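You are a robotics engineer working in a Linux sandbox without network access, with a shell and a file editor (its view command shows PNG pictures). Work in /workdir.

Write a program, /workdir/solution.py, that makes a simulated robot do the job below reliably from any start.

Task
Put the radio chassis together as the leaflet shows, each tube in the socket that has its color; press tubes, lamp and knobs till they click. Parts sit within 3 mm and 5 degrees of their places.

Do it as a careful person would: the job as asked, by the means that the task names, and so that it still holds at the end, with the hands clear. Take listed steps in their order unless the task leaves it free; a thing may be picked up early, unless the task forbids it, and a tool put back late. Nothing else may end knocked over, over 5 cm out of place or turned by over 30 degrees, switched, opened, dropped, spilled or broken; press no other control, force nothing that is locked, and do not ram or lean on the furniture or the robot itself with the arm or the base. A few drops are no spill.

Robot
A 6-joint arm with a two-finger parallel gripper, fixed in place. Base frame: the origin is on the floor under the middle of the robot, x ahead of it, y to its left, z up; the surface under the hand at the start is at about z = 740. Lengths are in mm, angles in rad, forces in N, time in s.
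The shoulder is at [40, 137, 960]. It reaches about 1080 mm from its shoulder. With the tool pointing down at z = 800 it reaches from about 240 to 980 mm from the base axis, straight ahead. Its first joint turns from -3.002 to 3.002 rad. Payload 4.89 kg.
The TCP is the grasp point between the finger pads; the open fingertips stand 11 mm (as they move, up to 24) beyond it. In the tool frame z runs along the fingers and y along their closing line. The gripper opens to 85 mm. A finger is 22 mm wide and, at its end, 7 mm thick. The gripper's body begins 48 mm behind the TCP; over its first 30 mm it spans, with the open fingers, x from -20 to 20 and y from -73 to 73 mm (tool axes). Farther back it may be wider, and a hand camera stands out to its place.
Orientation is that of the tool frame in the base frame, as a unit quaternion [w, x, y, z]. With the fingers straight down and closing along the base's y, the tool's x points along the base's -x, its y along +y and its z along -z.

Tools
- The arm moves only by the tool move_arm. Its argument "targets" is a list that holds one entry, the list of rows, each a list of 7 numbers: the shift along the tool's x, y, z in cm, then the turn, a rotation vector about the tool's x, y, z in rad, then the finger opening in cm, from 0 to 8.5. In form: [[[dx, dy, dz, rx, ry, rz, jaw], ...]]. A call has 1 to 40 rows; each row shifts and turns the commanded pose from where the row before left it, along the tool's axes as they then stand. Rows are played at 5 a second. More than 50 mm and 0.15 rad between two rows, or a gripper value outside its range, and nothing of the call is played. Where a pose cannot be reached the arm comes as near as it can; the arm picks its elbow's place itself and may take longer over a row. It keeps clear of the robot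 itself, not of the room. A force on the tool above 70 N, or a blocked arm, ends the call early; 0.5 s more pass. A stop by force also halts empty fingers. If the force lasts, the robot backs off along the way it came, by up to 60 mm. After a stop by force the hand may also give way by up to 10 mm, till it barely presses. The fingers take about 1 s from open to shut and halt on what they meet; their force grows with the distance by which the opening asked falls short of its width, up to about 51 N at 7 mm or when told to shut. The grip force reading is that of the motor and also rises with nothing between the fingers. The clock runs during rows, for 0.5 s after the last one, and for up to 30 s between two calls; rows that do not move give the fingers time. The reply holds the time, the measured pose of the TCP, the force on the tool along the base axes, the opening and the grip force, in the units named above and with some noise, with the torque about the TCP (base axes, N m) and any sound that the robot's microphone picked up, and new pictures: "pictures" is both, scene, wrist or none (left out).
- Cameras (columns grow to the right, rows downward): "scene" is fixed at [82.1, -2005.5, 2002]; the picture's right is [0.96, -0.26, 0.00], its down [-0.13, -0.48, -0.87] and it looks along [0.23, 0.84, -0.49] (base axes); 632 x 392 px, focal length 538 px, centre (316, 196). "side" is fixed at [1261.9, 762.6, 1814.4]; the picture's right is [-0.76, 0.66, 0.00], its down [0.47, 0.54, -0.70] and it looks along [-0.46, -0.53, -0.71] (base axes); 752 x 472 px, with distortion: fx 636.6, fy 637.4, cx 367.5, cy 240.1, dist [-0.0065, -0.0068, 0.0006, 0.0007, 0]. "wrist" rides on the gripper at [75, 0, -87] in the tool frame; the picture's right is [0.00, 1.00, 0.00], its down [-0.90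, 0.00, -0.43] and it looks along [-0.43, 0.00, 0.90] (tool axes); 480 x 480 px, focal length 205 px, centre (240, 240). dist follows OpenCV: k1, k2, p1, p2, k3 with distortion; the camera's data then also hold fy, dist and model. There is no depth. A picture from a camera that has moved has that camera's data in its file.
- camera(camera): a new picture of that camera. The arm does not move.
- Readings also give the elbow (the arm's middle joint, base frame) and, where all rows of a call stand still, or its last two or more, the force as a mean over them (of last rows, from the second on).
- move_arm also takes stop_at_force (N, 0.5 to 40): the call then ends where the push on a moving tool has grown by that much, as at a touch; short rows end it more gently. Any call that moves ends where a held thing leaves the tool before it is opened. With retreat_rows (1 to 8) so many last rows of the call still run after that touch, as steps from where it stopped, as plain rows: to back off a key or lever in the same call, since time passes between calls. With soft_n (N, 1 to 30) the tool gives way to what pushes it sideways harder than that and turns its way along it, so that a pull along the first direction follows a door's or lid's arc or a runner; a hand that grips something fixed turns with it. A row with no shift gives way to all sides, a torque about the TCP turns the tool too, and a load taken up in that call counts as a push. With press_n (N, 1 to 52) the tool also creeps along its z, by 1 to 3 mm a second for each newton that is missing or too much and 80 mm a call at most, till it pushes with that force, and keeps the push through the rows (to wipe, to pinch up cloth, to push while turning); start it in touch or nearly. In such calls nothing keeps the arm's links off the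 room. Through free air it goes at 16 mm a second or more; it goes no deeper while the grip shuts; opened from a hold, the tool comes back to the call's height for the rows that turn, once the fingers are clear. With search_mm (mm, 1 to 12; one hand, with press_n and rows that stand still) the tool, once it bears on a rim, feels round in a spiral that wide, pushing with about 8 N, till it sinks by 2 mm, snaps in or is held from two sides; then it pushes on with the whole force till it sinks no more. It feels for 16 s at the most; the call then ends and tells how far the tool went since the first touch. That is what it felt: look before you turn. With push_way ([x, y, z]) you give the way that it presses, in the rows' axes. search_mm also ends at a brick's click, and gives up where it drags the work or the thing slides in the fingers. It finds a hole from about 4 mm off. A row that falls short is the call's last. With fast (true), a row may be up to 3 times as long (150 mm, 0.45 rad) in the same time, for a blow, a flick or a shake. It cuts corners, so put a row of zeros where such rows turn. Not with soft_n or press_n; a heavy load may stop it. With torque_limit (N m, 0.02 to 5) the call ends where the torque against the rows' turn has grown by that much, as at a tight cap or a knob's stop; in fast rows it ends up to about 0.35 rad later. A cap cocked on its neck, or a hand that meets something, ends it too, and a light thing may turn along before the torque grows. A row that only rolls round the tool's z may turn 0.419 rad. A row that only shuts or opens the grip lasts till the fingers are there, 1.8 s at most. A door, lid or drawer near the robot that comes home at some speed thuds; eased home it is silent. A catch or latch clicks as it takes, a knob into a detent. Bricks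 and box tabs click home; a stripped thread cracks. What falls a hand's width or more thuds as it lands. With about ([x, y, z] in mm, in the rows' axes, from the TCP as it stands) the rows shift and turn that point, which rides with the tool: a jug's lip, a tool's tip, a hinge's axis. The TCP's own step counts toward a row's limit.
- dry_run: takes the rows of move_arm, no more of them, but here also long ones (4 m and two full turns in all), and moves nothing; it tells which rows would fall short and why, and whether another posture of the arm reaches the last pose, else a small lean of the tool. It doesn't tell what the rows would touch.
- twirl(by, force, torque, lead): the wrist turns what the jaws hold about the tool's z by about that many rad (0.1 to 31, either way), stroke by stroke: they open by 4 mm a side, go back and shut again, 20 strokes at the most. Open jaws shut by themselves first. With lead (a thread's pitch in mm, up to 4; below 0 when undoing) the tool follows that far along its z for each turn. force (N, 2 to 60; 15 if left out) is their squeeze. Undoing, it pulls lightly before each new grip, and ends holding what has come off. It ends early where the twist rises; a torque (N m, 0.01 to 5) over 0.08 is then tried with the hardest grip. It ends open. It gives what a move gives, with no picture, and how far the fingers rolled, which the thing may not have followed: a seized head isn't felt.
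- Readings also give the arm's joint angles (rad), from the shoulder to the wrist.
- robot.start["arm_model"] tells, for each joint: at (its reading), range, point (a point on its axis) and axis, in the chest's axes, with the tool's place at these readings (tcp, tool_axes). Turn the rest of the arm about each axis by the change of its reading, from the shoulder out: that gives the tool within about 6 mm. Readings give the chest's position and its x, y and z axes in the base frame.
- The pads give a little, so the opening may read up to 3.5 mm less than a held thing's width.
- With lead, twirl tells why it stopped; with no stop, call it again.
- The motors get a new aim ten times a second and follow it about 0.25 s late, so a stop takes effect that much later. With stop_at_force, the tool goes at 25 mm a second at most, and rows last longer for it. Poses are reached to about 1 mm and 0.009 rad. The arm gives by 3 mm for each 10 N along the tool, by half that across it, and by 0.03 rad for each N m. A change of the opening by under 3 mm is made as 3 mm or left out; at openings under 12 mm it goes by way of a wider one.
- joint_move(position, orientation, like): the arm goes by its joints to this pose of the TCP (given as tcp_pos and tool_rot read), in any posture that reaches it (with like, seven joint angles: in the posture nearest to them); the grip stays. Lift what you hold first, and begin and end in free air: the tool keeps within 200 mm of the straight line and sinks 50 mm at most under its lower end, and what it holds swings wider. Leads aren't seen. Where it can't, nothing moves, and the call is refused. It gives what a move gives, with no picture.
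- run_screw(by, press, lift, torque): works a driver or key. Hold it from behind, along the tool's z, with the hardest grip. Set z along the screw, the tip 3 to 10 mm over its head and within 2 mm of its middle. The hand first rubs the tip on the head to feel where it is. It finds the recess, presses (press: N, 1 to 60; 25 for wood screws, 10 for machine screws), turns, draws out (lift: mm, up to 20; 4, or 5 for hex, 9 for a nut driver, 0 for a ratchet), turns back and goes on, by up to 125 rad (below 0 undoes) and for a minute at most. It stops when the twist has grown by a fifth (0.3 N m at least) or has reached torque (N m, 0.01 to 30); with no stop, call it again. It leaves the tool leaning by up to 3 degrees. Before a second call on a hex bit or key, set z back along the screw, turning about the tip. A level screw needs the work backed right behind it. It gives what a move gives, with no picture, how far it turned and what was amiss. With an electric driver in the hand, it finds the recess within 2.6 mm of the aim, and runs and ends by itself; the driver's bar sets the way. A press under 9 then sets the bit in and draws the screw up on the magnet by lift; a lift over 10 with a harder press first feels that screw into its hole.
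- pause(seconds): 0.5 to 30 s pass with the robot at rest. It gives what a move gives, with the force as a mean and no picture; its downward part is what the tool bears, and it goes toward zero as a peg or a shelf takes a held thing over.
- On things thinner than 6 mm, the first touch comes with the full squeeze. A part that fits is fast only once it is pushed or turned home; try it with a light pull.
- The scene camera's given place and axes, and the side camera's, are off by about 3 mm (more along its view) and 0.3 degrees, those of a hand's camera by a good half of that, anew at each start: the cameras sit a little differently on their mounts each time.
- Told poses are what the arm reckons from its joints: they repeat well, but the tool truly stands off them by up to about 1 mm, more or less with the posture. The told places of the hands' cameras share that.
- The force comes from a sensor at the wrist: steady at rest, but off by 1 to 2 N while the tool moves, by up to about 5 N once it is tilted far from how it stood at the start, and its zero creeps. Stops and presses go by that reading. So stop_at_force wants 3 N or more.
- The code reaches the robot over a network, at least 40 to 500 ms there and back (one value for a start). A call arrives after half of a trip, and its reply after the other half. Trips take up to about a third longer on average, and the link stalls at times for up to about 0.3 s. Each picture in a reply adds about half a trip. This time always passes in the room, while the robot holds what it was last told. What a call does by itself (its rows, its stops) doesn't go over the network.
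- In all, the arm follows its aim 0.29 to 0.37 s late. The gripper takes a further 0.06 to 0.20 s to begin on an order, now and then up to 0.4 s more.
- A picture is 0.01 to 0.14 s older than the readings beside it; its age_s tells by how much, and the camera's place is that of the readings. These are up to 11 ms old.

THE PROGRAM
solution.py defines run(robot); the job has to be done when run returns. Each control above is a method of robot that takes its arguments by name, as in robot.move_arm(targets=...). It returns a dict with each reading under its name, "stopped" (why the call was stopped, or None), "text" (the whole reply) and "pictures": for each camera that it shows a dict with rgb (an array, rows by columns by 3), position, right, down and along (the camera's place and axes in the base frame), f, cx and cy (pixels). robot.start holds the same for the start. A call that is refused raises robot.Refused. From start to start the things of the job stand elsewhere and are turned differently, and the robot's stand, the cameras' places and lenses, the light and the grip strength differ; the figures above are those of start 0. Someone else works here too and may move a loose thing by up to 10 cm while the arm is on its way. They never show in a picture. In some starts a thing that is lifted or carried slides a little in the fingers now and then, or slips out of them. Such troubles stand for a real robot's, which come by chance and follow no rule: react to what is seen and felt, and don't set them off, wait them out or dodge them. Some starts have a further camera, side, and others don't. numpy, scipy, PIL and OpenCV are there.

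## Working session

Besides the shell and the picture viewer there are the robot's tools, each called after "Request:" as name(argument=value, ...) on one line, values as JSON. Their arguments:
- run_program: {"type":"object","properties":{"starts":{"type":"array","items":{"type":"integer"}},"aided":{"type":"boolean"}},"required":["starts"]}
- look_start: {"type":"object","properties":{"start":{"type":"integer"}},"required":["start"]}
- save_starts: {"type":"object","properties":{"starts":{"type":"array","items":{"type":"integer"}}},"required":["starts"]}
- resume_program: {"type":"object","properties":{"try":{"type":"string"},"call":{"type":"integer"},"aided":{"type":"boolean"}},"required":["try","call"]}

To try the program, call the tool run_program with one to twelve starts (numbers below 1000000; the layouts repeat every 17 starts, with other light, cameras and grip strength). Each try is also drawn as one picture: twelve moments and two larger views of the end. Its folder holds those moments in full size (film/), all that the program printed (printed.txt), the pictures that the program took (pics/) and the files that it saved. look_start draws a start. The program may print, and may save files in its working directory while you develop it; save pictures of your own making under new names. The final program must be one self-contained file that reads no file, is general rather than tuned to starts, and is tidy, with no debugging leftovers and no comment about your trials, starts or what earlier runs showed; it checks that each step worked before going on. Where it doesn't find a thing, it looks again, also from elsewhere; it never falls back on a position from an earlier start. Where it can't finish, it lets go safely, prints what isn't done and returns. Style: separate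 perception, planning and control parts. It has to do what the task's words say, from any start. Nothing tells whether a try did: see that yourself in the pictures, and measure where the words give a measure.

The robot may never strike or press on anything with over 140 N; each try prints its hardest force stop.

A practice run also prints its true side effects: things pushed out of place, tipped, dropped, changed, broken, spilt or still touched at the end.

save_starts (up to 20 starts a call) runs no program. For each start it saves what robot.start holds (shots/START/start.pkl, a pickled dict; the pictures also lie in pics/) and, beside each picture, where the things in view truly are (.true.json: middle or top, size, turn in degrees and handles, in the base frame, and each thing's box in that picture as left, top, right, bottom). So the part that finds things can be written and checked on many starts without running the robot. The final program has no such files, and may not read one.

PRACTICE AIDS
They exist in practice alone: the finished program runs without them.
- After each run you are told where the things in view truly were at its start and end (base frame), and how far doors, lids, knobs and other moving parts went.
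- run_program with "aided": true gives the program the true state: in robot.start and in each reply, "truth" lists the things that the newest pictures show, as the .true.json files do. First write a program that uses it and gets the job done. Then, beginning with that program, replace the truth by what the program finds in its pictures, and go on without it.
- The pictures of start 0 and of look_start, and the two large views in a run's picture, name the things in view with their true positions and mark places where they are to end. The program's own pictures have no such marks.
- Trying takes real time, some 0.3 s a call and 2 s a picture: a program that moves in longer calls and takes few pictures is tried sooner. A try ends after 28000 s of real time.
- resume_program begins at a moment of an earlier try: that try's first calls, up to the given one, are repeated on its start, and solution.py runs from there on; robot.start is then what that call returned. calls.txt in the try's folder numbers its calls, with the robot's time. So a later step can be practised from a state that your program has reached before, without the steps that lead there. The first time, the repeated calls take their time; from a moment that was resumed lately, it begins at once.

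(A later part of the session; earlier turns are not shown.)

```bash
cd /workdir && cat src/c_perception.py
```

```text
# ======================================================================================
# Perception
# ======================================================================================

BIN_LOW, BIN_SIZE, BIN_COUNT = np.array([-1.0, -1.4, -2.2]), np.array([0.04, 0.05, 0.25]), (68, 52, 15)
VOXEL = 2.5
INSET = 2.5
TABLE_HEIGHT = 740.0
TABLE_AREA = (730, -80), (350, 680)
MIN_SUPPORT, MIN_WORTH = 0.33, 0.55


def read_pose(reply):
    return frame(Rotation.from_quat(np.roll(reply['tool_rot'], -1)).as_matrix(), reply['tcp_pos'])


def camera_pose(picture):
    axes = np.stack([picture['right'], picture['down'], picture['along']], 1)
    return frame(Rotation.from_matrix(axes).as_matrix(), picture['position'])


class Camera:
    """The wrist camera: its told and its true pose in the tool frame, and the colour of the light."""

    def __init__(self, start):
        tool = frame(Rotation.from_matrix(np.transpose(start['arm_model']['tool_axes'])).as_matrix(), start['tcp_pos'])
        self.told = inverse(tool) @ camera_pose(start['pictures']['wrist'])
        self.mount = self.told.copy()
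        self.table_colour = self.likeness = None

    def learn_light(self, views):
        """Takes the commonest colour for the table's, and rates every colour for each material."""
        colours = np.vstack([view.colours[:view.size[1] // 2:3, ::3].reshape(-1, 3) for view in views])
        self.table_colour = np.median(colours, 0)
        for width in (0.1, 0.06, 0.04, 0.04):
            self.table_colour = np.median(colours[length((colours - self.table_colour)[:, :2]) < width], 0)
        counts = np.bincount(self.colour_bin(colours), minlength=np.prod(BIN_COUNT)).reshape(BIN_COUNT)
        usual = ndimage.gaussian_filter(counts / len(colours), (0.8, 0.8, 1.2)).ravel() + 0.3 / counts.size
        bins = BIN_LOW + (np.indices(BIN_COUNT).reshape(3, -1).T + 0.5) * BIN_SIZE
        self.likeness = {'mirror': np.zeros(len(bins), np.float32)}
        for name, mean in COLOURS.items():
            tint = np.array(mean[:2]) - GREY
            variance = np.diag([0, 0, 0.4 ** 2])
            variance[:2, :2] = np.outer(tint, tint) * 0.22 ** 2 + np.eye(2) * (0.04 + 0.03 * mean[2] ** 2) ** 2
            density = (1 + dot((bins - mean) @ np.linalg.inv(variance), bins - mean) / 6) ** -4.5
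            self.likeness[name] = np.minimum(np.log(0.25 + 0.75 * density / density.sum() / usual), 3).astype(np.float32)

    def colour_bin(self, colours):
        index = ((colours - self.table_colour - BIN_LOW) / BIN_SIZE).astype(int)
        return np.ravel_multi_index(np.moveaxis(index, -1, 0), BIN_COUNT, mode='clip')


class View:
    """A picture of the wrist camera, with the pose of the tool that it was taken from."""

    def __init__(self, reply, camera):
        picture = reply['pictures']['wrist']
        self.camera, self.focal = camera, picture['f']
        self.centre = np.array([picture['cx'], picture['cy']]) - 0.5
        self.tool = frame((camera_pose(picture) @ inverse(camera.told))[:3, :3], reply['tcp_pos'])
        self.opening = round(reply['gripper_width'])
        self.rgb = picture['rgb']
        self.size = np.array(self.rgb.shape[1::-1])
        self.tone = np.sqrt(cv2.GaussianBlur(self.rgb.astype(np.float32), (0, 0), 0.7) / 255 + 0.02)
        logs = np.log(cv2.GaussianBlur(self.rgb.astype(np.float32), (0, 0), 0.8) + 5)
        self.colours = np.dstack([logs[..., 0] - logs[..., 1], logs[..., 2] - logs[..., 1], logs.mean(-1)])
        self.grain = np.median(length(self.tone[:, 2:] - self.tone[:, :-2])) / 2

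    @property
    def pose(self):
        return self.tool @ self.camera.mount

    def pixels(self, local):
        """The pixels of points given in the camera's frame."""
        return self.centre + self.focal * local[..., :2] / np.maximum(local[..., 2:], 1.0)

    def project(self, points):
        return self.pixels(apply(inverse(self.pose), points))

    def frames(self, pixels, border=4):
        return np.all((pixels > border) & (pixels < self.size - 1 - border), -1)

    def sees(self, points, things):
        """Which points are in the picture and hidden neither by the hand nor by (shape, pose) things."""
        eye = self.pose[:3, 3]
        seen = self.frames(self.project(points))
        start = points + 0.6 * unit(eye - points)
        step = eye - start
        local = apply(inverse(self.tool), start), rotate(inverse(self.tool), step)
        for box in hand_boxes(self.opening):
            seen &= ~box.blocks(*local, -0.7)
        for shape, pose in things:
            offset = apply(pose, shape.middle) - start
            t = np.clip(dot(offset, step) / dot(step, step), 0, 1)
            near = seen & (length(offset - t[:, None] * step) < shape.radius + 2)
            if near.any():
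                back = inverse(pose)
                seen[near] = ~shape.blocks(apply(back, start[near]), rotate(back, step[near]))
        return seen

    def likeness(self, points, material):
        """How much more like this material than like anything else the points look, as a logarithm."""
        return self.camera.likeness[material][self.camera.colour_bin(lookup(self.colours, self.project(points)[None])[0])]

    def colour_bins(self, known):
        """The colour bin of each pixel; -1 where the hand or the hull of a known cloud of points shows."""
        bins = self.camera.colour_bin(self.colours).astype(np.float32)
        hand = [apply(self.tool, list(product(*zip(box.low, box.high)))) for box in hand_boxes(self.opening)]
        for cloud in hand + [cloud for cloud in known if apply(inverse(self.pose), cloud)[:, 2].min() > 30]:
            cv2.fillConvexPoly(bins, cv2.convexHull(self.project(cloud).round().astype(np.int32)), -1)
        return bins

    def find_edges(self, pixels, normals, reach):
        """The offsets along the normals of the best edges within reach, and their strengths (0..1)."""
        offsets = np.arange(-reach - 1, reach + 1.01, 1 / 3)
        line = pixels[:, None] + normals[:, None] * offsets[:, None]
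        tangents = (normals[:, ::-1] * (-1, 1))[:, None]
        before, on, after = (lookup(self.tone, line + k * tangents, cv2.INTER_CUBIC) for k in (-1, 0, 1))
        profile = (before + on + after) / 3
        slope = length(profile[:, 4:] - profile[:, :-4]) * 0.75
        peaks = (slope[:, 1:-1] >= slope[:, :-2]) & (slope[:, 1:-1] > slope[:, 2:])
        merit = peaks * slope[:, 1:-1] * np.exp(-0.5 * (offsets[3:-3] / (0.6 * reach)) ** 2)
        rows, best = np.arange(len(pixels)), merit.argmax(1) + 1
        left, peak, right = (slope[rows, best + k] for k in (-1, 0, 1))
        fraction = np.clip(0.5 * (left - right) / np.minimum(left - 2 * peak + right, -1e-9), -1, 1)
        across = np.maximum(peak - length(after - before)[rows, best + 2] / 2, 0) * merit.any(1)
        return offsets[best + 2] + fraction / 3, across ** 2 / (across ** 2 + (2.5 * self.grain + 0.004) ** 2)


def lookup(image, pixels, how=cv2.INTER_LINEAR):
    """The image's values at pixels given as an array of rows by columns by 2."""
    return cv2.remap(image, pixels.astype(np.float32), None, how)


@dataclass
class Match:
    """A pose fitted to pictures. `support` is the share of the edges in view that were found."""
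    pose: np.ndarray
    support: float = 0.0
    count: int = 0


def edge_equations(view, points, tangents, pivot, reach):
    """Measures edges. Returns offsets, strengths and the offsets' slopes by body and camera motion."""
    camera = view.pose
    local, direction = apply(inverse(camera), points), rotate(inverse(camera), tangents)
    pixels = view.pixels(local)
    along = view.pixels(local + 0.1 * direction) - pixels
    normals = unit(along)[:, ::-1] * (-1, 1)
    offsets, strengths = view.find_edges(pixels, normals, reach)
    slope = np.c_[normals, -dot(normals, local[:, :2]) / local[:, 2]] * (view.focal / local[:, 2:])
    in_base = rotate(camera, slope)
    return offsets, strengths, np.c_[in_base, np.cross(points - pivot, in_base), -slope, -np.cross(local, slope)]


def fit(shape, pose, views, others=(), reaches=(4, 3, 2, 2), freedom=(5, 5, 5, 0.3, 0.3, 0.3), axes=np.eye(3),
        calibrate=False):
    """Moves a shape till its edges lie on those in the pictures.

    `freedom` is the expected error of the pose along and about `axes`. With `calibrate` the
    camera's mount is corrected as well. Neighbouring edge points share their errors, so together
    they count for no more than the shape's size warrants.
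    """
    basis = np.kron(np.eye(2), axes)
    stiffness = np.zeros((12, 12))
    stiffness[:6, :6] = basis @ np.diag(1 / np.square(freedom)) @ basis.T
    stiffness[6:, 6:] = np.diag(1 / np.square([4, 4, 4, 0.01, 0.01, 0.01])) * (1 if calibrate else 1e12)
    total, outlines = np.zeros(12), []
    for stage, reach in enumerate(reaches):
        if stage in (0, len(reaches) - 2):
            outlines = [(view, *visible_outline(shape, pose, view, others)) for view in views]
        pivot = apply(pose, shape.middle)
        equations = [edge_equations(view, apply(pose, points), rotate(pose, tangents), pivot, reach)
                     for view, points, tangents in outlines if len(points)]
        if not equations:
            return Match(pose)
        offsets, strengths, slopes = (np.concatenate(column) for column in zip(*equations))
        step, trust = np.zeros(12), min(1, 0.4 * shape.radius * len(equations) / len(offsets))
        for width in np.geomspace(0.6 * reach, max(0.5, 0.25 * reach), 5):
            weights = trust * strengths / (1 + ((offsets - slopes @ step) / width) ** 2) ** 2
            normal = slopes.T @ (slopes * weights[:, None]) + stiffness
            step = np.linalg.solve(normal, slopes.T @ (weights * offsets) - stiffness @ total)
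        total += step
        pose = moved(turned(pose, step[3:6], pivot), step[:3])
        if calibrate:
            views[0].camera.mount = views[0].camera.mount @ frame(origin=step[6:9]) @ turn(step[9:])
    support = np.mean(strengths * np.exp(-((offsets - slopes @ step) / 0.9) ** 2))
    return Match(pose, support, len(offsets))


def visible_outline(shape, pose, view, others):
    eye = apply(inverse(pose), view.pose[:3, 3])
    points, tangents = shape.outline(eye)
    sideways = length(np.cross(unit(eye - points), tangents)) > 0.25
    points, tangents = points[sideways], tangents[sideways]
    seen = view.sees(apply(pose, points), [(shape, pose), *others])
    return points[seen], tangents[seen]


def colour_agreement(shape, pose, views, others):
    """How well the pictures show each of a shape's materials where the pose puts it (0: by chance)."""
    pick = np.random.default_rng(0).permutation(len(shape.points))[:500]
    points, normals, colours = apply(pose, shape.points[pick]), rotate(pose, shape.normals[pick]), shape.colours[pick]
    ratings = {}
    for view in views:
        seen = dot(normals, unit(view.pose[:3, 3] - points)) > 0.35
        seen[seen] = view.sees(points[seen], [(shape, pose), *others])
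        for name in set(colours[seen]):
            ratings.setdefault(name, []).extend(view.likeness(points[seen & (colours == name)], name))
    weights = [np.sqrt(len(values)) for values in ratings.values()]
    return np.average([np.mean(values) for values in ratings.values()], weights=weights) if ratings else 0.0


class ColourVolume:
    """For each material, how much each point over the table looks like it, averaged over the views."""

    def __init__(self, views, low, high, materials, known):
        self.low = np.array(low, float)
        columns, rows, levels = np.ceil((high - self.low) / VOXEL).astype(int)
        table = np.stack([views[0].camera.likeness[name] for name in materials], 1)
        values = np.zeros((len(materials), levels, rows, columns), np.int8)
        pictures = [(view, view.colour_bins(known)) for view in views]
        for level in range(levels):
            total, count = np.zeros((rows * columns, len(materials)), np.float32), np.ones(rows * columns, np.float32)
            for view, bins in pictures:
                plane = (inverse(view.pose) @ frame(np.eye(3) * VOXEL, self.low + level * VOXEL * Z))[:3, [0, 1, 3]]
                lens = np.array([[view.focal, 0, view.centre[0]], [0, view.focal, view.centre[1]], [0, 0, 1]])
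                seen = cv2.warpPerspective(bins, lens @ plane, (columns, rows), borderValue=-1,
                                           flags=cv2.INTER_NEAREST | cv2.WARP_INVERSE_MAP).ravel()
                depth = plane[2, 0] * np.arange(columns) + plane[2, 1] * np.arange(rows)[:, None] + plane[2, 2]
                inside = np.flatnonzero((seen >= 0) & (depth.ravel() > 40) & (depth.ravel() < 520))
                total[inside] += table[seen[inside].astype(int)]
                count[inside] += 1
            values[:, level] = np.round(32 * total / count[:, None]).T.reshape(-1, rows, columns)
        self.layers, self.size = dict(zip(materials, values)), (levels, rows, columns)

    def contrast(self, material, size):
        """The likeness to a material, less that of the surroundings; a rim is only a thin line."""
        layers = self.layers[material]
        if material == 'rim':
            return layers - ndimage.uniform_filter(layers, (1, 5, 5), np.int16)
        return layers - ndimage.uniform_filter(np.maximum(layers, 0), (1, round(size / VOXEL), round(size / VOXEL)), np.int16)

    @staticmethod
    def probes(thing, rest):
        """Points that show from above on a resting thing, with their materials and weights."""
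        shape = thing.shape
        free = ~shape.blocks(shape.points + 0.5 * shape.normals, np.tile(200 * rest[2, :3], (len(shape.points), 1)))
        free &= rotate(rest, shape.normals)[:, 2] > -0.05
        probes = []
        for name in sorted(set(shape.colours[free]) & set(COLOURS)):
            inside = shape.points - (INSET if name != 'rim' else 0) * shape.normals
            choice = np.random.default_rng(0).permutation(inside[free & (shape.colours == name)])
            weight = np.sqrt(len(choice)) * (2 if name == thing.colour else 1)
            probes += [(point, name, weight / len(choice[:30])) for point in apply(rest, choice[:30])]
        points, names, weights = zip(*probes)
        return np.array(points), names, np.float32(weights / np.sum(weights))

    def proposals(self, thing, heights, count, allowed):
        """The likeliest poses of a thing that rests at one of these heights and in an allowed place."""
        levels, rows, columns = self.size
        shape = thing.shape
        edge = int(shape.radius / VOXEL) + 2
        contrast = {name: np.pad(self.contrast(name, 2 * shape.radius), ((0, 0), (edge, edge), (edge, edge)))
                    for name in set(shape.colours) & set(COLOURS)}
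        places = self.low + np.insert(np.indices((columns, rows)).T, 2, 0, -1) * VOXEL
        penalty = np.where(allowed(places), 0, -999).astype(np.float32)
        found = []
        for rest in thing.rests:
            rest = moved(rest, -apply(rest, shape.middle) * (1, 1, 0) - apply(rest, shape.cloud)[:, 2].min() * Z)
            points, names, weights = self.probes(thing, rest)
            turns = thing.symmetry if abs(rest[2, 2]) > 0.999 else 1
            headings = spread(0, 2 * np.pi / turns, max(0.07, 9 / shape.radius)) if turns else [0.0]
            for heading, height in product(headings, heights):
                cells = np.round((apply(about(Z, heading), points) + (height - self.low[2]) * Z) / VOXEL).astype(int)
                score = penalty.copy()
                for (x, y, z), name, weight in zip(cells + (edge, edge, 0), names, weights):
                    score += weight * contrast[name][np.clip(z, 0, levels - 1), y:y + rows, x:x + columns]
                for _ in range(4):
                    _, best, _, (x, y) = cv2.minMaxLoc(score)
                    found.append((best, shift(*places[y, x, :2], height) @ about(Z, heading) @ rest))
                    cv2.circle(score, (x, y), 7, -999, -1)
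        kept = []
        for _, pose in sorted(found, key=lambda entry: -entry[0]):
            close = [other for other in kept if length(apply(other, shape.middle) - apply(pose, shape.middle)) < 15]
            if len(close) < 4 and all(length(rotation_vector(inverse(other) @ thing.spun_like(pose, other))) > 0.5
                                      or abs(other[2, 3] - pose[2, 3]) > 5 for other in close):
                kept.append(pose)
                if len(kept) == count:
                    break
        return kept


class Scene:
    """Where the chassis, the trays and the parts are, as far as the pictures have shown."""

    def __init__(self, start):
        self.camera = Camera(start)
        self.floor = TABLE_HEIGHT
        self.chassis = Thing('chassis', chassis_shape(), 'blue', tilts(0))
        self.trays = [Thing('tube tray', tube_tray_shape(), 'dark wood', tilts(0)),
                      Thing('parts tray', parts_tray_shape(), 'wood', tilts(0))]
        self.parts = kit()
        self.steps = leaflet()
        self.seats = sum(self.steps, [])

    def things(self, *without):
        return [thing for thing in (self.chassis, *self.trays, *self.parts)
                if thing.pose is not None and thing not in without]

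    def bodies(self, *without):
        return [(thing.shape, thing.pose) for thing in self.things(*without)]

    def seated_parts(self):
        return [seat.part for seat in self.seats if seat.part]

    def loose_parts(self):
        return [part for part in self.parts if part not in self.seated_parts()]

    def seat_pose(self, seat):
        return self.chassis.pose @ shift(*seat.place)

    def before_leaflet(self, places):
        return apply(inverse(self.chassis.pose), places)[..., 0] < 130

    def beside_chassis(self, places):
        return self.before_leaflet(places) & np.any(np.abs(apply(inverse(self.chassis.pose), places)[..., :2]) > (95, 155), -1)

    def near_trays(self, places):
        near = [length(places - tray.pose[:3, 3]) < 260 if tray.pose is not None else places[..., 0] > 0 for tray in self.trays]
        return self.beside_chassis(places) & np.any(near, 0)

    def clear_of_fixtures(self, places):
        fixtures = self.things(*self.parts)
        return self.beside_chassis(places) & np.all([length(places - thing.pose[:3, 3]) > 190 for thing in fixtures], 0)

    def volume(self, wanted, views, middle, reach, height=110):
        """The colours of the wanted things in a box on the table, as far as no known part explains them."""
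        corner, middle = np.array([*np.broadcast_to(reach, 2), 0]), np.array([*middle[:2], self.floor])
        materials = sorted({name for thing in wanted for name in thing.shape.colours} & set(COLOURS))
        known = [apply(part.pose, part.shape.cloud) for part in self.things(self.chassis, *self.trays, *wanted)]
        if self.chassis.pose is not None and self.chassis not in wanted:
            known += [apply(self.chassis.pose @ solid.at, solid.faces(4)[0]) for solid in self.chassis.shape.solids[1:]]
        return ColourVolume(views, middle - corner, middle + corner + height * Z, materials, known)

    @staticmethod
    def nearest_views(views, point, count):
        views = [view for view in views if view.sees(point[None], [])[0]]
        return sorted(views, key=lambda view: length(view.pose[:3, 3] - point))[:count]

    def overlaps(self, thing, pose):
        """Whether a thing in this pose would lie in the table, in the chassis or in another part."""
        points = apply(pose, thing.shape.points[::3] - 2 * thing.shape.normals[::3])
        inside = np.zeros(len(points), bool)
        for other in self.things(thing, *self.trays):
            if length(other.middle - points[0]) < other.shape.radius + 2 * thing.shape.radius:
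                inside |= other.shape.blocks(apply(inverse(other.pose), points), 0 * points + 0.01)
                if other.name == thing.name and length(other.middle - apply(pose, thing.shape.middle)) < 15:
                    return True
        return points[:, 2].min() < self.floor - 3 or inside.mean() > 0.15

    def rate(self, thing, match, views):
        """The worth of a match by its edges and colours; 0 if it isn't to be believed."""
        if match.count < 25 or match.support < MIN_SUPPORT:
            return 0.0
        colour = colour_agreement(thing.shape, match.pose, views, self.bodies(thing))
        needed = -0.5 if thing.colour == 'rim' else 0.1
        return match.support + 0.1 * colour if colour > needed else 0.0

    def find_fixture(self, thing, volume, views, allowed, count=6):
        """Looks for the chassis or a tray, which stand flat on the table."""
        matches = [fit(thing.shape, pose, self.nearest_views(views, pose[:3, 3], 6), self.bodies(thing),
                       (9, 7, 5, 4, 3, 2, 2), (9, 9, 1.5, 1e-4, 1e-4, 0.06))
                   for pose in volume.proposals(thing, [self.floor], count, allowed)]
        best = max(matches, key=lambda match: match.support)
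        report(f'  {thing.name} {[round(float(m.support), 2) for m in matches]}')  # dev
        if best.support > 0.25:
            self.place_fixture(thing, best.pose)
        return best.support > 0.25

    def adjust_tray(self, tray, views):
        """Fits a tray from several poses near its own, as shadows and its outline can mislead."""
        views = self.nearest_views(views, tray.middle, 7)
        changes = [about(Z, np.pi), *shift([0, 5, -5, 0, 0], [0, 0, 0, 5, -5])]
        matches = [fit(tray.shape, tray.pose @ change, views, self.bodies(tray), (4, 3, 2, 2), (3, 3, 0.5, 1e-4, 1e-4, 0.03))
                   for change in changes]
        tray.pose = max(matches, key=lambda match: match.support).pose
        report(f'  adjust {tray.name} {[round(float(m.support), 2) for m in matches]} {describe(tray)}')  # dev

    def calibrate(self, views):
        """Corrects the camera's mount so that the chassis looks right from all sides."""
        views = self.nearest_views(views, self.chassis.middle, 14)
        match = fit(self.chassis.shape, self.chassis.pose, views, self.bodies(self.chassis), (7, 6, 5, 4, 3, 2, 2),
                    (5, 5, 5, 1e-4, 1e-4, 0.05), calibrate=True)
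        self.chassis.pose, self.floor = match.pose, match.pose[2, 3]

    def find_part(self, part, volume, views, heights, allowed):
        """Looks for a part that rests at one of these heights over the table."""
        best, found = MIN_WORTH, None
        part.lose()
        for pose in volume.proposals(part, self.floor + np.array(heights), 14, allowed):
            near = self.nearest_views(views, apply(pose, part.shape.middle), 5)
            match = fit(part.shape, pose, near, self.bodies(), (10, 7, 5, 3, 2, 2), (6, 6, 6, 0.25, 0.25, 0.25))
            worth = self.rate(part, match, near)
            if worth > best and not self.overlaps(part, match.pose):
                best, found = worth, match.pose
        part.pose = found
        report(f'  found {part.name} {best:.2f} {describe(part)}')  # dev
        return found is not None and self.track(part, self.nearest_views(views, part.middle, 6))

    def find_parts(self, views):
        """Looks by the trays for the parts that are still missing. True if all are found."""
        for _ in range(2):
            missing = [part for part in self.parts if part.pose is None]
            volume = self.volume(missing, views, *TABLE_AREA) if missing else None
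            for part in missing:
                self.find_part(part, volume, views, (DIAL_BLOCK,) if part.name == 'dial plate' else (0, 6), self.near_trays)
        return all(part.pose is not None for part in self.parts)

    def find_again(self, thing, views, middle, reach):
        """Looks for a thing that has been moved or has fallen, on whatever it may have come to rest."""
        volume = self.volume([thing], views, middle, reach, 150)
        if thing in self.parts:
            heights = (0, 6, DIAL_BLOCK if thing.name == 'dial plate' else 14, DECK, DECK + 9)
            return self.find_part(thing, volume, views, heights, self.before_leaflet)
        return self.find_fixture(thing, volume, views, lambda places: places[..., 0] > 0, 10)

    def track(self, part, views, error=1.5):
        """Corrects a part's pose from fresh pictures. False if it isn't where it was."""
        others = self.bodies(part)
        angle = 2 * error / part.shape.radius
        match = fit(part.shape, part.pose, views, others, (5, 3, 2, 2), (error,) * 3 + (angle,) * 3)
        lean = angle_between(match.pose[:3, 2], UP)
        if lean < 0.04 + 0.9 / part.shape.radius:
            upright = turned(match.pose, unit(np.cross(match.pose[:3, 2], UP)) * lean, apply(match.pose, part.shape.middle))
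            level = fit(part.shape, upright, views, others, (2, 2), (1, 1, 1, 1e-4, 1e-4, angle))
            match = level if level.support > match.support - 0.03 else match
        believed = self.rate(part, match, views) > 0
        report(f'  track {part.name} {believed} {match.support:.2f} n{match.count} {change(part, part.pose, match.pose)}')  # dev
        if believed:
            part.pose = match.pose
        return believed

    def support(self, thing, view):
        """How well one picture bears out a thing's pose; None if too little of the thing is in view."""
        size = thing.shape.radius
        if length(view.pose[:3, 3] - thing.middle) > 260 + 2 * size:
            return None
        match = fit(thing.shape, thing.pose, [view], self.bodies(thing), (3, 2), (1.5,) * 3 + (2 / size,) * 3)
        return match.support if match.count >= max(size, 20) else None

    def doubted(self, things, views):
        """Those of the things that the pictures should show in their places, and don't."""
        supports = [[value for view in views if (value := self.support(thing, view)) is not None] for thing in things]
        report('  watch ' + ' '.join(f'{t.name[:5]} {max(v):.2f}' for t, v in zip(things, supports) if v and max(v) < 0.4))  # dev
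        return [thing for thing, values in zip(things, supports) if values and max(values) < 0.16]

    def place_fixture(self, thing, pose):
        """Sets the pose of a tray, or of the chassis together with the parts on it."""
        for seat in self.seats:
            if seat.part and thing is self.chassis:
                seat.part.pose = pose @ inverse(thing.pose) @ seat.part.pose
        thing.pose = pose

    def is_seated(self, part, seat):
        goal = self.seat_pose(seat)
        error = inverse(goal) @ part.spun_like(part.pose, goal)
        return length(apply(error, part.shape.middle) - part.shape.middle) < 4 and length(rotation_vector(error)) < 0.12

    def track_chassis(self, view):
        """Corrects the chassis's pose from a fresh picture. False if it isn't where it was."""
        for reaches, error in (((3, 2, 2), 0.7), ((16, 12, 8, 5, 3, 2, 2), 10)):
            match = fit(self.chassis.shape, self.chassis.pose, [view], self.bodies(self.chassis), reaches,
                        (error, error, 0.4, 1e-4, 1e-4, error / 150))
            report(f'  chassis {match.support:.2f} n{match.count} {change(self.chassis, self.chassis.pose, match.pose)}')  # dev
            if match.support > MIN_SUPPORT:
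                self.place_fixture(self.chassis, match.pose)
                return True
        return False

    def track_held(self, part, grip, view):
        """The tool's pose in the held part's frame as the picture shows it; None if it can't be told."""
        pose = view.tool @ inverse(grip)
        others, axes = self.bodies(part), view.tool[:3, :3]
        pivot = apply(view.tool, (0, 0, 8))
        match = fit(part.shape, pose, [view], others, (4, 3, 2, 2), (0.5, 0.4, 0.5, 0.006, 0.012, 0.006), axes)
        for slide, twist in ((0, 0), (4, 0), (9, 0), (0, 0.15), (0, -0.15), (4, 0.3), (4, -0.3)):
            start = moved(turned(pose, twist * axes[:, 1], pivot), -slide * UP)
            slid = fit(part.shape, start, [view], others, (10, 7, 5, 3, 2, 2), (5, 0.5, 5, 0.02, 0.2, 0.02), axes)
            match = slid if slid.support > match.support + 0.07 else match
        report(f'  held {part.name} {match.support:.2f} n{match.count} {change(part, pose, match.pose, view.tool)}')  # dev
        return inverse(match.pose) @ view.tool if match.support > 0.3 else None

    def turn_dot_up(self, can, views):
        """Makes the can's pose point to its end with the dot. False if neither end is in view."""
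        votes = []
        for sign, z in ((1, 60.5), (-1, -0.5)):
            spot = apply(can.pose, 1.5 * circle(1.5, 1) + z * Z)
            for view in views:
                if sign * dot(can.pose[:3, 2], unit(view.pose[:3, 3] - spot[0])) > 0.3 and view.sees(spot, self.bodies(can)).all():
                    around = apply(can.pose, 8.5 * circle(8.5, 4) + z * Z)
                    colours = [np.median(lookup(view.colours, view.project(p)[None])[0], 0) for p in (spot, around)]
                    votes.append(sign * (length((colours[0] - colours[1]) * (1, 1, 0.5)) - 0.22))
        report(f'  dot votes {np.round(votes, 2)}')  # dev
        if sum(votes) < 0:
            can.pose = can.pose @ shift(z=60) @ about(Y, np.pi)
        return abs(sum(votes)) > 0.1
```

```bash
cd /workdir && cat src/d_planning.py src/z_dev.py build.py
```

```text
# ======================================================================================
# Planning
# ======================================================================================

BACK_OFF = 45.0
LIFT = 35.0
HOVER = 14.0
ROOM = 12.0
CARRY_HEIGHT = 105.0
REGRASP_COST = 1.5


class Kinematics:
    """The arm's joint angles in closed form, in the posture that it starts in."""

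    def __init__(self, start):
        model = start['arm_model']
        points, axes = np.array(model['point']), np.array(model['axis'])
        self.base = points[0] + start['chest position']
        self.upper, self.fore = (length(np.cross(points[b] - points[a], axes[1])) for a, b in ((1, 3), (3, 4)))
        self.side = dot(points[5] - points[0], axes[1])
        self.wrist = abs(dot(points[6] - points[5], axes[5]))
        self.hand = dot(model['tcp'] - points[5], axes[6])

    def solve(self, tools):
        """Returns the angles (turret, pitch, swing, roll) that make up the tools' orientations,
        the elbow's bend, and points along the wrist and the forearm."""
        x, z = tools[..., :3, 0], tools[..., :3, 2]
        centre = tools[..., :3, 3] - self.hand * z - self.base
        turret = (np.arctan2(centre[..., 1], centre[..., 0])
                  - np.arcsin(np.clip(self.side / length(centre[..., :2]), -1, 1)))
        ahead = np.stack([np.cos(turret), np.sin(turret), 0 * turret], -1)
        left = np.cross(UP, ahead)
        link = unit(np.cross(z, left))
        angles = np.stack([turret, np.arctan2(-link[..., 2], dot(link, ahead)), np.arcsin(np.clip(dot(z, left), -1, 1)),
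                           np.arctan2(dot(np.cross(x, link), z), -dot(link, x))], -1)
        corner = centre - self.wrist * link
        out, up = dot(corner, ahead), corner[..., 2]
        bend = np.arccos(np.clip((out ** 2 + up ** 2 - self.upper ** 2 - self.fore ** 2) / (2 * self.upper * self.fore), -1, 1))
        lift = np.arctan2(out, up) - np.arctan2(self.fore * np.sin(bend), self.upper + self.fore * np.cos(bend))
        elbow = self.upper * (np.sin(lift)[..., None] * ahead + np.cos(lift)[..., None] * UP)
        end = corner - self.side * left
        links = [(centre + 100 * z, centre - 25 * z), (centre, corner - 25 * link), (corner, end - 25 * left),
                 (end, (end + elbow) / 2)]
        return angles, bend, self.base + np.stack([a + t * (b - a) for a, b in links for t in np.linspace(0, 1, 6)], -2)

    def strain(self, tools):
        """A cost of each pose for the arm; infinite where it can't be reached."""
        angles, bend, _ = self.solve(tools)
        reached = (bend > 0.2) & (bend < 2.7) & np.all(np.abs(angles) < (2.0, 1.5, 1.3, 2.95), -1)
        return np.where(reached, 3 * np.maximum(0.55 - bend, 0) + 0.01 * angles[..., 3] ** 2, np.inf)

    def between(self, start, goal):
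        """Poses along a straight line that start and end gently, with the wrist turning within its range."""
        angles = self.solve(np.array([start, goal]))[0]
        size = max(length(goal[:3, 3] - start[:3, 3]) / 30, np.abs(angles[1] - angles[0]).sum() / 0.095)
        t = (1 - np.cos(np.linspace(0, np.pi, int(size) + 3)[1:, None])) / 2
        turret, pitch, swing, roll = (angles[0] + t * (angles[1] - angles[0])).T
        rotation = about(Z, turret) @ about(Y, pitch) @ about(X, swing) @ DOWN @ about(Z, roll)
        return moved(rotation, start[:3, 3] + t * (goal[:3, 3] - start[:3, 3]))


class Obstacles:
    """The table, the leaflet behind the chassis and the things in the scene, less those left out."""

    def __init__(self, scene, kinematics, *without):
        self.kinematics, self.floor = kinematics, scene.floor
        clouds = [apply(thing.pose, thing.shape.cloud) for thing in scene.things(*without)]
        self.points = np.vstack([[[0, 0, scene.floor + 9]], *clouds])
        self.points = self.points[self.points[:, 2] > scene.floor + 2]
        self.tree = cKDTree(self.points)
        self.leaflet = scene.chassis.pose[0, 3] + 110 if scene.chassis.pose is not None else np.inf

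    def over_planes(self, points):
        height = points[..., 2] - self.floor
        return np.minimum(height, 0.87 * (self.leaflet - points[..., 0]) + 0.5 * height)

    def gap(self, points, limit):
        return np.minimum(self.tree.query(points, distance_upper_bound=limit)[0], self.over_planes(points))

    def clearance(self, tools, opening, load=None):
        """How far the hand, the arm and a load (points in the tool frame) stay from everything, up to ROOM."""
        boxes = hand_boxes(round(opening)) + ATTACHMENTS
        low, high = np.array([box.low for box in boxes]), np.array([box.high for box in boxes])
        corners = np.vstack([list(product(*zip(a, b))) for a, b in zip(low, high)])
        hand = apply(tools, corners)
        gaps = np.minimum(self.over_planes(hand).min(-1), ROOM)
        gaps = np.minimum(gaps, (self.gap(self.kinematics.solve(tools)[2], 52 + ROOM).min(-1) - 52))
        if load is not None:
            gaps = np.minimum(gaps, self.gap(apply(tools, load), ROOM).min(-1))
        near = self.points[np.all((self.points > hand.min((0, 1)) - ROOM) & (self.points < hand.max((0, 1)) + ROOM), 1)]
        for k in np.flatnonzero(gaps > 0):
            local = (near - tools[k, :3, 3]) @ tools[k, :3, :3]
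            local = local[(local[:, 2] < high[0, 2] + ROOM) & (np.abs(local[:, 1]) < high[:, 1].max() + ROOM)]
            local = local[(np.abs(local[:, 0]) < 20 + ROOM) | (local[:, 2] < ROOM - 78)][:, None]
            if len(local):
                outside = np.maximum(np.maximum(low - local, local - high), 0)
                gaps[k] = min(gaps[k], np.sqrt(dot(outside, outside).min()))
        return gaps


@dataclass
class Stance:
    """A pose of the tool on a part, and the opening with which the fingers come or go."""
    cost: float
    tool: np.ndarray = None
    opening: float = 0.0


@dataclass
class Transfer:
    """One move of a part: to its seat, or to a rest on the table from which it can be taken better."""
    cost: float
    width: float
    pick: Stance
    place: Stance
    target: np.ndarray
    seat: Seat = None


def backed_off(tool, distance=BACK_OFF):
    return tool @ shift(z=-distance)


class Planner:
    """Chooses grasps, viewpoints and routes that are within reach and clear of everything known."""

    def __init__(self, scene, start):
        self.scene, self.kinematics = scene, Kinematics(start)

    def obstacles(self, *without):
        return Obstacles(self.scene, self.kinematics, *without)

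    @staticmethod
    def spins(part, pose):
        """The poses in which the part is the same; for a round one, one of them has y level."""
        if part.symmetry:
            return pose @ about(Z, np.arange(part.symmetry) * 2 * np.pi / part.symmetry)
        return pose @ about(Z, np.arctan2(pose[2, 1], pose[2, 0] + 1e-9) + np.arange(24) * np.pi / 12)

    def stance(self, tools, width, obstacles, lift, plays):
        """The best of these poses for taking or leaving a part. `plays` pairs spare openings with costs."""
        lean = np.arccos(np.clip(-tools[:, 2, 2], -1, 1))
        costs = 0.25 * lean ** 2 + 3 * tools[:, 2, 1] ** 2 * (np.abs(tools[:, 2, 1]) > 0.55)
        costs = costs + np.maximum.reduce([self.kinematics.strain(poses) for poses in
                                           (tools, backed_off(tools), moved(tools, lift * UP))])
        best = Stance(np.inf)
        for k in np.argsort(costs):
            if costs[k] >= best.cost or lean[k] > 1.45:
                continue
            shut = obstacles.clearance(tools[k:k + 1], width)[0]
            if shut > 1.2:
                shut = min(shut, obstacles.clearance(moved(tools[k], np.outer([10, 25, lift], UP)), width).min())
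            for play, drawback in plays if shut > 1.2 else ():
                opening = min(width + play, FULL_OPENING)
                gap = min(shut, obstacles.clearance(backed_off(tools[k], np.array([0, 12, 28, BACK_OFF])), opening).min())
                cost = costs[k] + drawback + 1.5 * max(1 - gap / 6, 0) ** 2 + 0.1 * (1 - gap / ROOM)
                if gap > 1.2 and cost < best.cost:
                    best = Stance(cost, tools[k], opening)
                if gap >= shut:
                    break
        return best

    def placement(self, part, grip, width, target, seat, obstacles):
        """The best stance in which to leave a part that is held with this grip at a target."""
        return self.stance(self.spins(part, target) @ grip, width, obstacles, seat.depth + HOVER if seat else LIFT, ((7, 0),))

    def transfer(self, part, pose, target, seat, obstacles, bound=np.inf):
        """The best way to move a part from a pose to a target; None if there is none cheaper than `bound`."""
        sources, best = self.spins(part, pose), None
        for grasp in sorted(part.grasps, key=lambda grasp: grasp.cost):
            cost = grasp.cost if seat else 0.4 * grasp.cost
            if cost >= bound:
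                break
            pick = self.stance(sources @ grasp.tool, grasp.width, obstacles, LIFT, ((16, 0), (10, 0.2), (6, 0.6)))
            if cost + pick.cost < bound:
                place = self.placement(part, grasp.tool, grasp.width, target, seat, obstacles)
                if cost + pick.cost + place.cost < bound:
                    bound = cost + pick.cost + place.cost
                    best = Transfer(bound, grasp.width, pick, place, target, seat)
        return best

    def staging_spot(self, obstacles):
        """The roomiest place on the table between the trays and the chassis."""
        corners = np.array([thing.pose[:3, 3] for thing in (self.scene.chassis, *self.scene.trays) if thing.pose is not None])
        spots = np.random.default_rng(0).dirichlet(np.ones(len(corners)), 300) @ corners
        spot = spots[np.argmax(obstacles.tree.query(spots)[0])]
        return np.array([*spot[:2], self.scene.floor])

    def staging_poses(self, part, obstacles):
        """Poses on the free table: upright if the part stands well, and lying in several directions."""
        spot = self.staging_spot(obstacles)
        rests = [about(Z, heading) @ rest for rest in part.rests[1:2] for heading in np.arange(6) * np.pi / 3]
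        if part.name not in ('lamp', 'speaker'):
            rests = list(about(Z, np.arange(3) * 2 * np.pi / 3 / part.symmetry) if part.symmetry else [np.eye(4)]) + rests
        return [moved(rest, spot - apply(rest, part.shape.middle) * (1, 1, 0) - apply(rest, part.shape.cloud)[:, 2].min() * UP)
                for rest in rests]

    def next_transfer(self, part, seat):
        """The next move on the cheapest way of a part to its seat, or None."""
        obstacles, goal = self.obstacles(part), self.scene.seat_pose(seat)
        best = self.transfer(part, part.pose, goal, seat, obstacles)
        for rest in self.staging_poses(part, obstacles):
            bound = (best.cost if best else np.inf) - REGRASP_COST
            second = self.transfer(part, rest, goal, seat, obstacles, bound)
            first = second and self.transfer(part, part.pose, rest, None, obstacles, bound - second.cost)
            if first:
                best = replace(first, cost=first.cost + second.cost + REGRASP_COST)
        return best

    def way_to_table(self, part, grip, width):
        """The best way to put a held part down, or None."""
        obstacles = self.obstacles(part)
        places = [(self.placement(part, grip, width, rest, None, obstacles), rest) for rest in self.staging_poses(part, obstacles)]
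        place, rest = min(places, key=lambda entry: entry[0].cost)
        return Transfer(place.cost, width, None, place, rest) if place.tool is not None else None

    def clearing(self, part):
        """A loose neighbour of a part, and a move that takes it out of the way; or None."""
        neighbours = [other for other in self.scene.loose_parts() if other is not part and other.pose is not None]
        for other in sorted(neighbours, key=lambda other: length(other.middle - part.middle) - other.shape.radius)[:3]:
            obstacles, best = self.obstacles(other), None
            if length(other.middle - part.middle) < other.shape.radius + 80:
                for rest in self.staging_poses(other, obstacles):
                    best = self.transfer(other, other.pose, rest, None, obstacles, best.cost if best else np.inf) or best
            if best:
                return other, best
        return None

    def lift(self, part, tool, width):
        """The step by which to lift a part: straight up, unless another part hangs over it."""
        others = Obstacles(self.scene, self.kinematics, part, self.scene.chassis, *self.scene.trays)
        obstacles, cloud = self.obstacles(part), apply(part.pose, part.shape.cloud)
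        steps = LIFT * np.vstack([UP] + [UP + slant * circle(1, 1) for slant in (0.4, 0.9)])
        ways = steps[:, None] * np.linspace(0.15, 1, 7)[:, None]
        gaps = [min(others.tree.query(cloud + way[:, None], distance_upper_bound=3)[0].min(), 3,
                    obstacles.clearance(moved(tool, way), width).min() + 1) for way in ways]
        return steps[0] if gaps[0] > 1.8 or abs(part.pose[2, 2]) > 0.99 else steps[np.argmax(gaps)]

    def pressing(self, part):
        """The stance in which the shut fingertips lie on top of a part."""
        heart = apply(part.pose, (part.shape.cloud[:, 2].max() - 8) * Z)
        tools = [frame(origin=heart) @ about(Z, heading) @ about(Y, lean) @ DOWN @ shift(z=-8 - finger_reach(0))
                 for heading in np.arange(24) * np.pi / 12 for lean in (0, 0.15, 0.3, 0.45)]
        return self.stance(np.array(tools), 0, self.obstacles(part), HOVER, ((0, 0),))

    def overview(self, height, spacing):
        """Poses in arcs at a height over the table, from which the camera covers all of it."""
        poses = []
        for k, radius in enumerate(spread(490, 930, spacing)):
            for angle in spread(-1.05, 0.8, 1.3 * spacing / radius)[::1 if k % 2 else -1]:
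                poses.append(self.raised(about(Z, angle) @ shift(radius, 0, self.scene.floor) @ DOWN, self.scene.floor + height))
        return poses

    def viewpoint(self, point, heading, slant, distance=210):
        """A free pose of the tool, as near as can be to one whose camera looks at the point that way."""
        changes = np.array(list(product((0, 0.4, -0.4, 0.9, -0.9, 1.5, -1.5, 2.3, -2.3, 3.1), (0, 0.15, 0.3, 0.5), (0, 25, 55, 100))))
        headings, slants, distances = (changes + (heading, slant, distance)).T
        tools = about(Z, headings) @ about(Y, 0.3 - slants) @ DOWN
        sight = rotate(about(Z, headings) @ about(Y, -slants), -UP)
        tools = moved(tools, point - distances[:, None] * sight - rotate(tools, self.scene.camera.mount[:3, 3]))
        costs = self.kinematics.strain(tools) + np.abs(changes) @ (1, 2, 0.01)
        obstacles = self.obstacles()
        for k in np.argsort(costs)[:np.isfinite(costs).sum()]:
            if tools[k, 2, 3] > self.scene.floor + CARRY_HEIGHT + 15 and obstacles.clearance(tools[k:k + 1], FULL_OPENING)[0] >= ROOM:
                return tools[k]
        return None

    def raised(self, tool, height):
        """The pose brought up to this height, and drawn toward the robot as far as the arm's reach demands."""
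        inward = unit((self.kinematics.base - tool[:3, 3]) * (1, 1, 0))
        poses = moved(tool, max(height - tool[2, 3], 0) * UP + np.outer(np.arange(0, 200, 8), inward))
        return poses[np.argmax(np.isfinite(self.kinematics.strain(poses)))]

    def route(self, start, goal, opening, held=None, grip=None):
        """Poses from start to goal that pass over everything, or None."""
        obstacles = self.obstacles(held)
        load = apply(inverse(grip), held.shape.cloud[::3]) if held else None
        lowest = np.vstack([[[0, 0, 25]], load]) if held else np.array([[0, 0, 25]])
        hang = max(-rotate(pose, lowest)[:, 2].min() for pose in (start, goal))
        short = length(goal[:3, 3] - start[:3, 3]) < 60
        for height in self.scene.floor + hang + np.arange(30 if short else CARRY_HEIGHT, 300, 15):
            first, last = self.raised(start, height), self.raised(goal, height)
            legs = [self.kinematics.between(a, b) for a, b in ((start, first), (first, last), (last, goal))]
            if not all(np.isfinite(self.kinematics.strain(leg[:-1])).all() for leg in legs[1:]):
                continue
            gaps = [obstacles.clearance(leg, opening, load).min() for leg in legs]
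            if gaps[1] >= ROOM - 2 and min(gaps) > 0.5:
                return np.concatenate([leg for leg in legs if not np.allclose(leg[0], leg[-1], atol=1e-5)] or legs[-1:])
        return None




import pickle, time, resource
LOGFILE = None
ONLY = None
SHOTS = []
def report(text):
    if LOGFILE: print(text, file=LOGFILE, flush=True)
def describe(part):
    if part.pose is None: return 'none'
    z = part.pose[:3, 2]
    return f'{np.round(part.middle, 1)} tilt {np.degrees(angle_between(z, UP)):.1f} az {np.degrees(np.arctan2(z[1], z[0])):.0f} yaw {np.degrees(np.arctan2(part.pose[1, 0], part.pose[0, 0])):.1f}'
def change(part, a, b, axes=np.eye(4)):
    R = axes[:3, :3]; b = part.spun_like(b, a)
    return f'foot {np.round((b[:3, 3] - a[:3, 3]) @ R, 1)} deg {np.round(np.degrees(rotation_vector(b @ inverse(a)) @ R), 1)}'
CALLS = [0]
def trace(arm, goal, options):
    CALLS[0] += 1; r = arm.reply
    extra = [l for l in r['text'].split('\n') if l.split(':')[0] not in ('t', 'tcp_pos', 'tool_rot', 'contact_force', 'moment', 'gripper_width', 'gripper_force', 'joint angles', 'elbow', 'chest position', 'chest axes', "joints allow a turn about the tool's z of", 'mean force') and 'picture' not in l]
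    report(f"    #{CALLS[0]} t{r['t']:.0f} {np.round(r['tcp_pos'], 1)} e{np.round(arm.pose[:3, 3] - goal[:3, 3], 1)} r{length(rotation_vector(inverse(goal) @ arm.pose)):.3f} F{arm.force} w{arm.width} g{r['gripper_force']} {' '.join(options)} {' '.join(extra)[:200]}")
def state(job):
    s = job.scene
    return dict(mount=s.camera.mount.copy(), floor=s.floor, poses=[x.pose for x in (s.chassis, *s.trays, *s.parts)], seats=[s.parts.index(x.part) if x.part else None for x in s.seats], held=s.parts.index(job.held) if job.held else None, grip=job.grip)
def keep(job, view):
    r = {k: v for k, v in job.arm.reply.items() if k != 'truth'}; w = dict(r['pictures']['wrist']); w['rgb'] = cv2.imencode('.png', w['rgb'])[1]; r['pictures'] = {'wrist': w}
    r['state'] = state(job); r['call'] = CALLS[0]; SHOTS.append(r); report(f'    view {len(SHOTS) - 1}')
def dump(job):
    report(f'SURVEYED {len(SHOTS)} views, mount {(inverse(job.scene.camera.told) @ job.scene.camera.mount)[:3, 3]} floor {job.scene.floor:.1f}')
    job.surveyed = len(SHOTS), state(job)
def skip(seat): return ONLY is not None and not any(n in seat.name for n in ONLY)
def plan_note(part, t):
    lean = lambda s: np.degrees(np.arccos(np.clip(-s.tool[2, 2], -1, 1)))
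    report(f"PLAN {part.name} {describe(part)} lean {lean(t.pick):.0f}>{lean(t.place):.0f} {'seat' if t.seat else 'stage'} cost {t.cost:.1f} open {t.pick.opening:.0f} w {t.width:.0f}")
def run(robot):
    global LOGFILE
    LOGFILE = open('log.txt', 'w'); job = Assembly(robot); t = time.process_time()
    try:
        job.work()
        print('not done:', [seat.name for seat in job.scene.seats if seat.part is None])
    finally:
        st = dict(robot.start); st.pop('truth', None); st['pictures'] = {'wrist': {k: v for k, v in st['pictures']['wrist'].items() if k != 'rgb'}}
        pickle.dump(dict(shots=SHOTS, start=st, surveyed=getattr(job, 'surveyed', None), end=state(job)), open('views.pkl', 'wb'))
        print(f"calls {CALLS[0]} views {len(SHOTS)} t {job.arm.reply['t']:.0f} cpu {time.process_time() - t:.0f} mem {resource.getrusage(resource.RUSAGE_SELF).ru_maxrss // 1024}")
np.set_printoptions(suppress=True, linewidth=170, precision=2)
"""build.py [final | name,name,...]: joins src/ into solution.py"""
import glob,sys
final=sys.argv[1:]==['final']
parts=[open(f).read().strip('\n') for f in sorted(glob.glob('/workdir/src/[a-z]_*.py')) if not(final and 'z_dev' in f)]
text='\n\n\n'.join(parts)+'\n'
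if final: text=''.join(l for l in text.splitlines(True) if not l.rstrip().endswith('# dev'))
elif sys.argv[1:]: text+=f'ONLY = {sys.argv[1].split(",")!r}\n'
compile(text,'solution.py','exec'); open('/workdir/solution.py','w').write(text); print(len(text.splitlines()),'lines')
```

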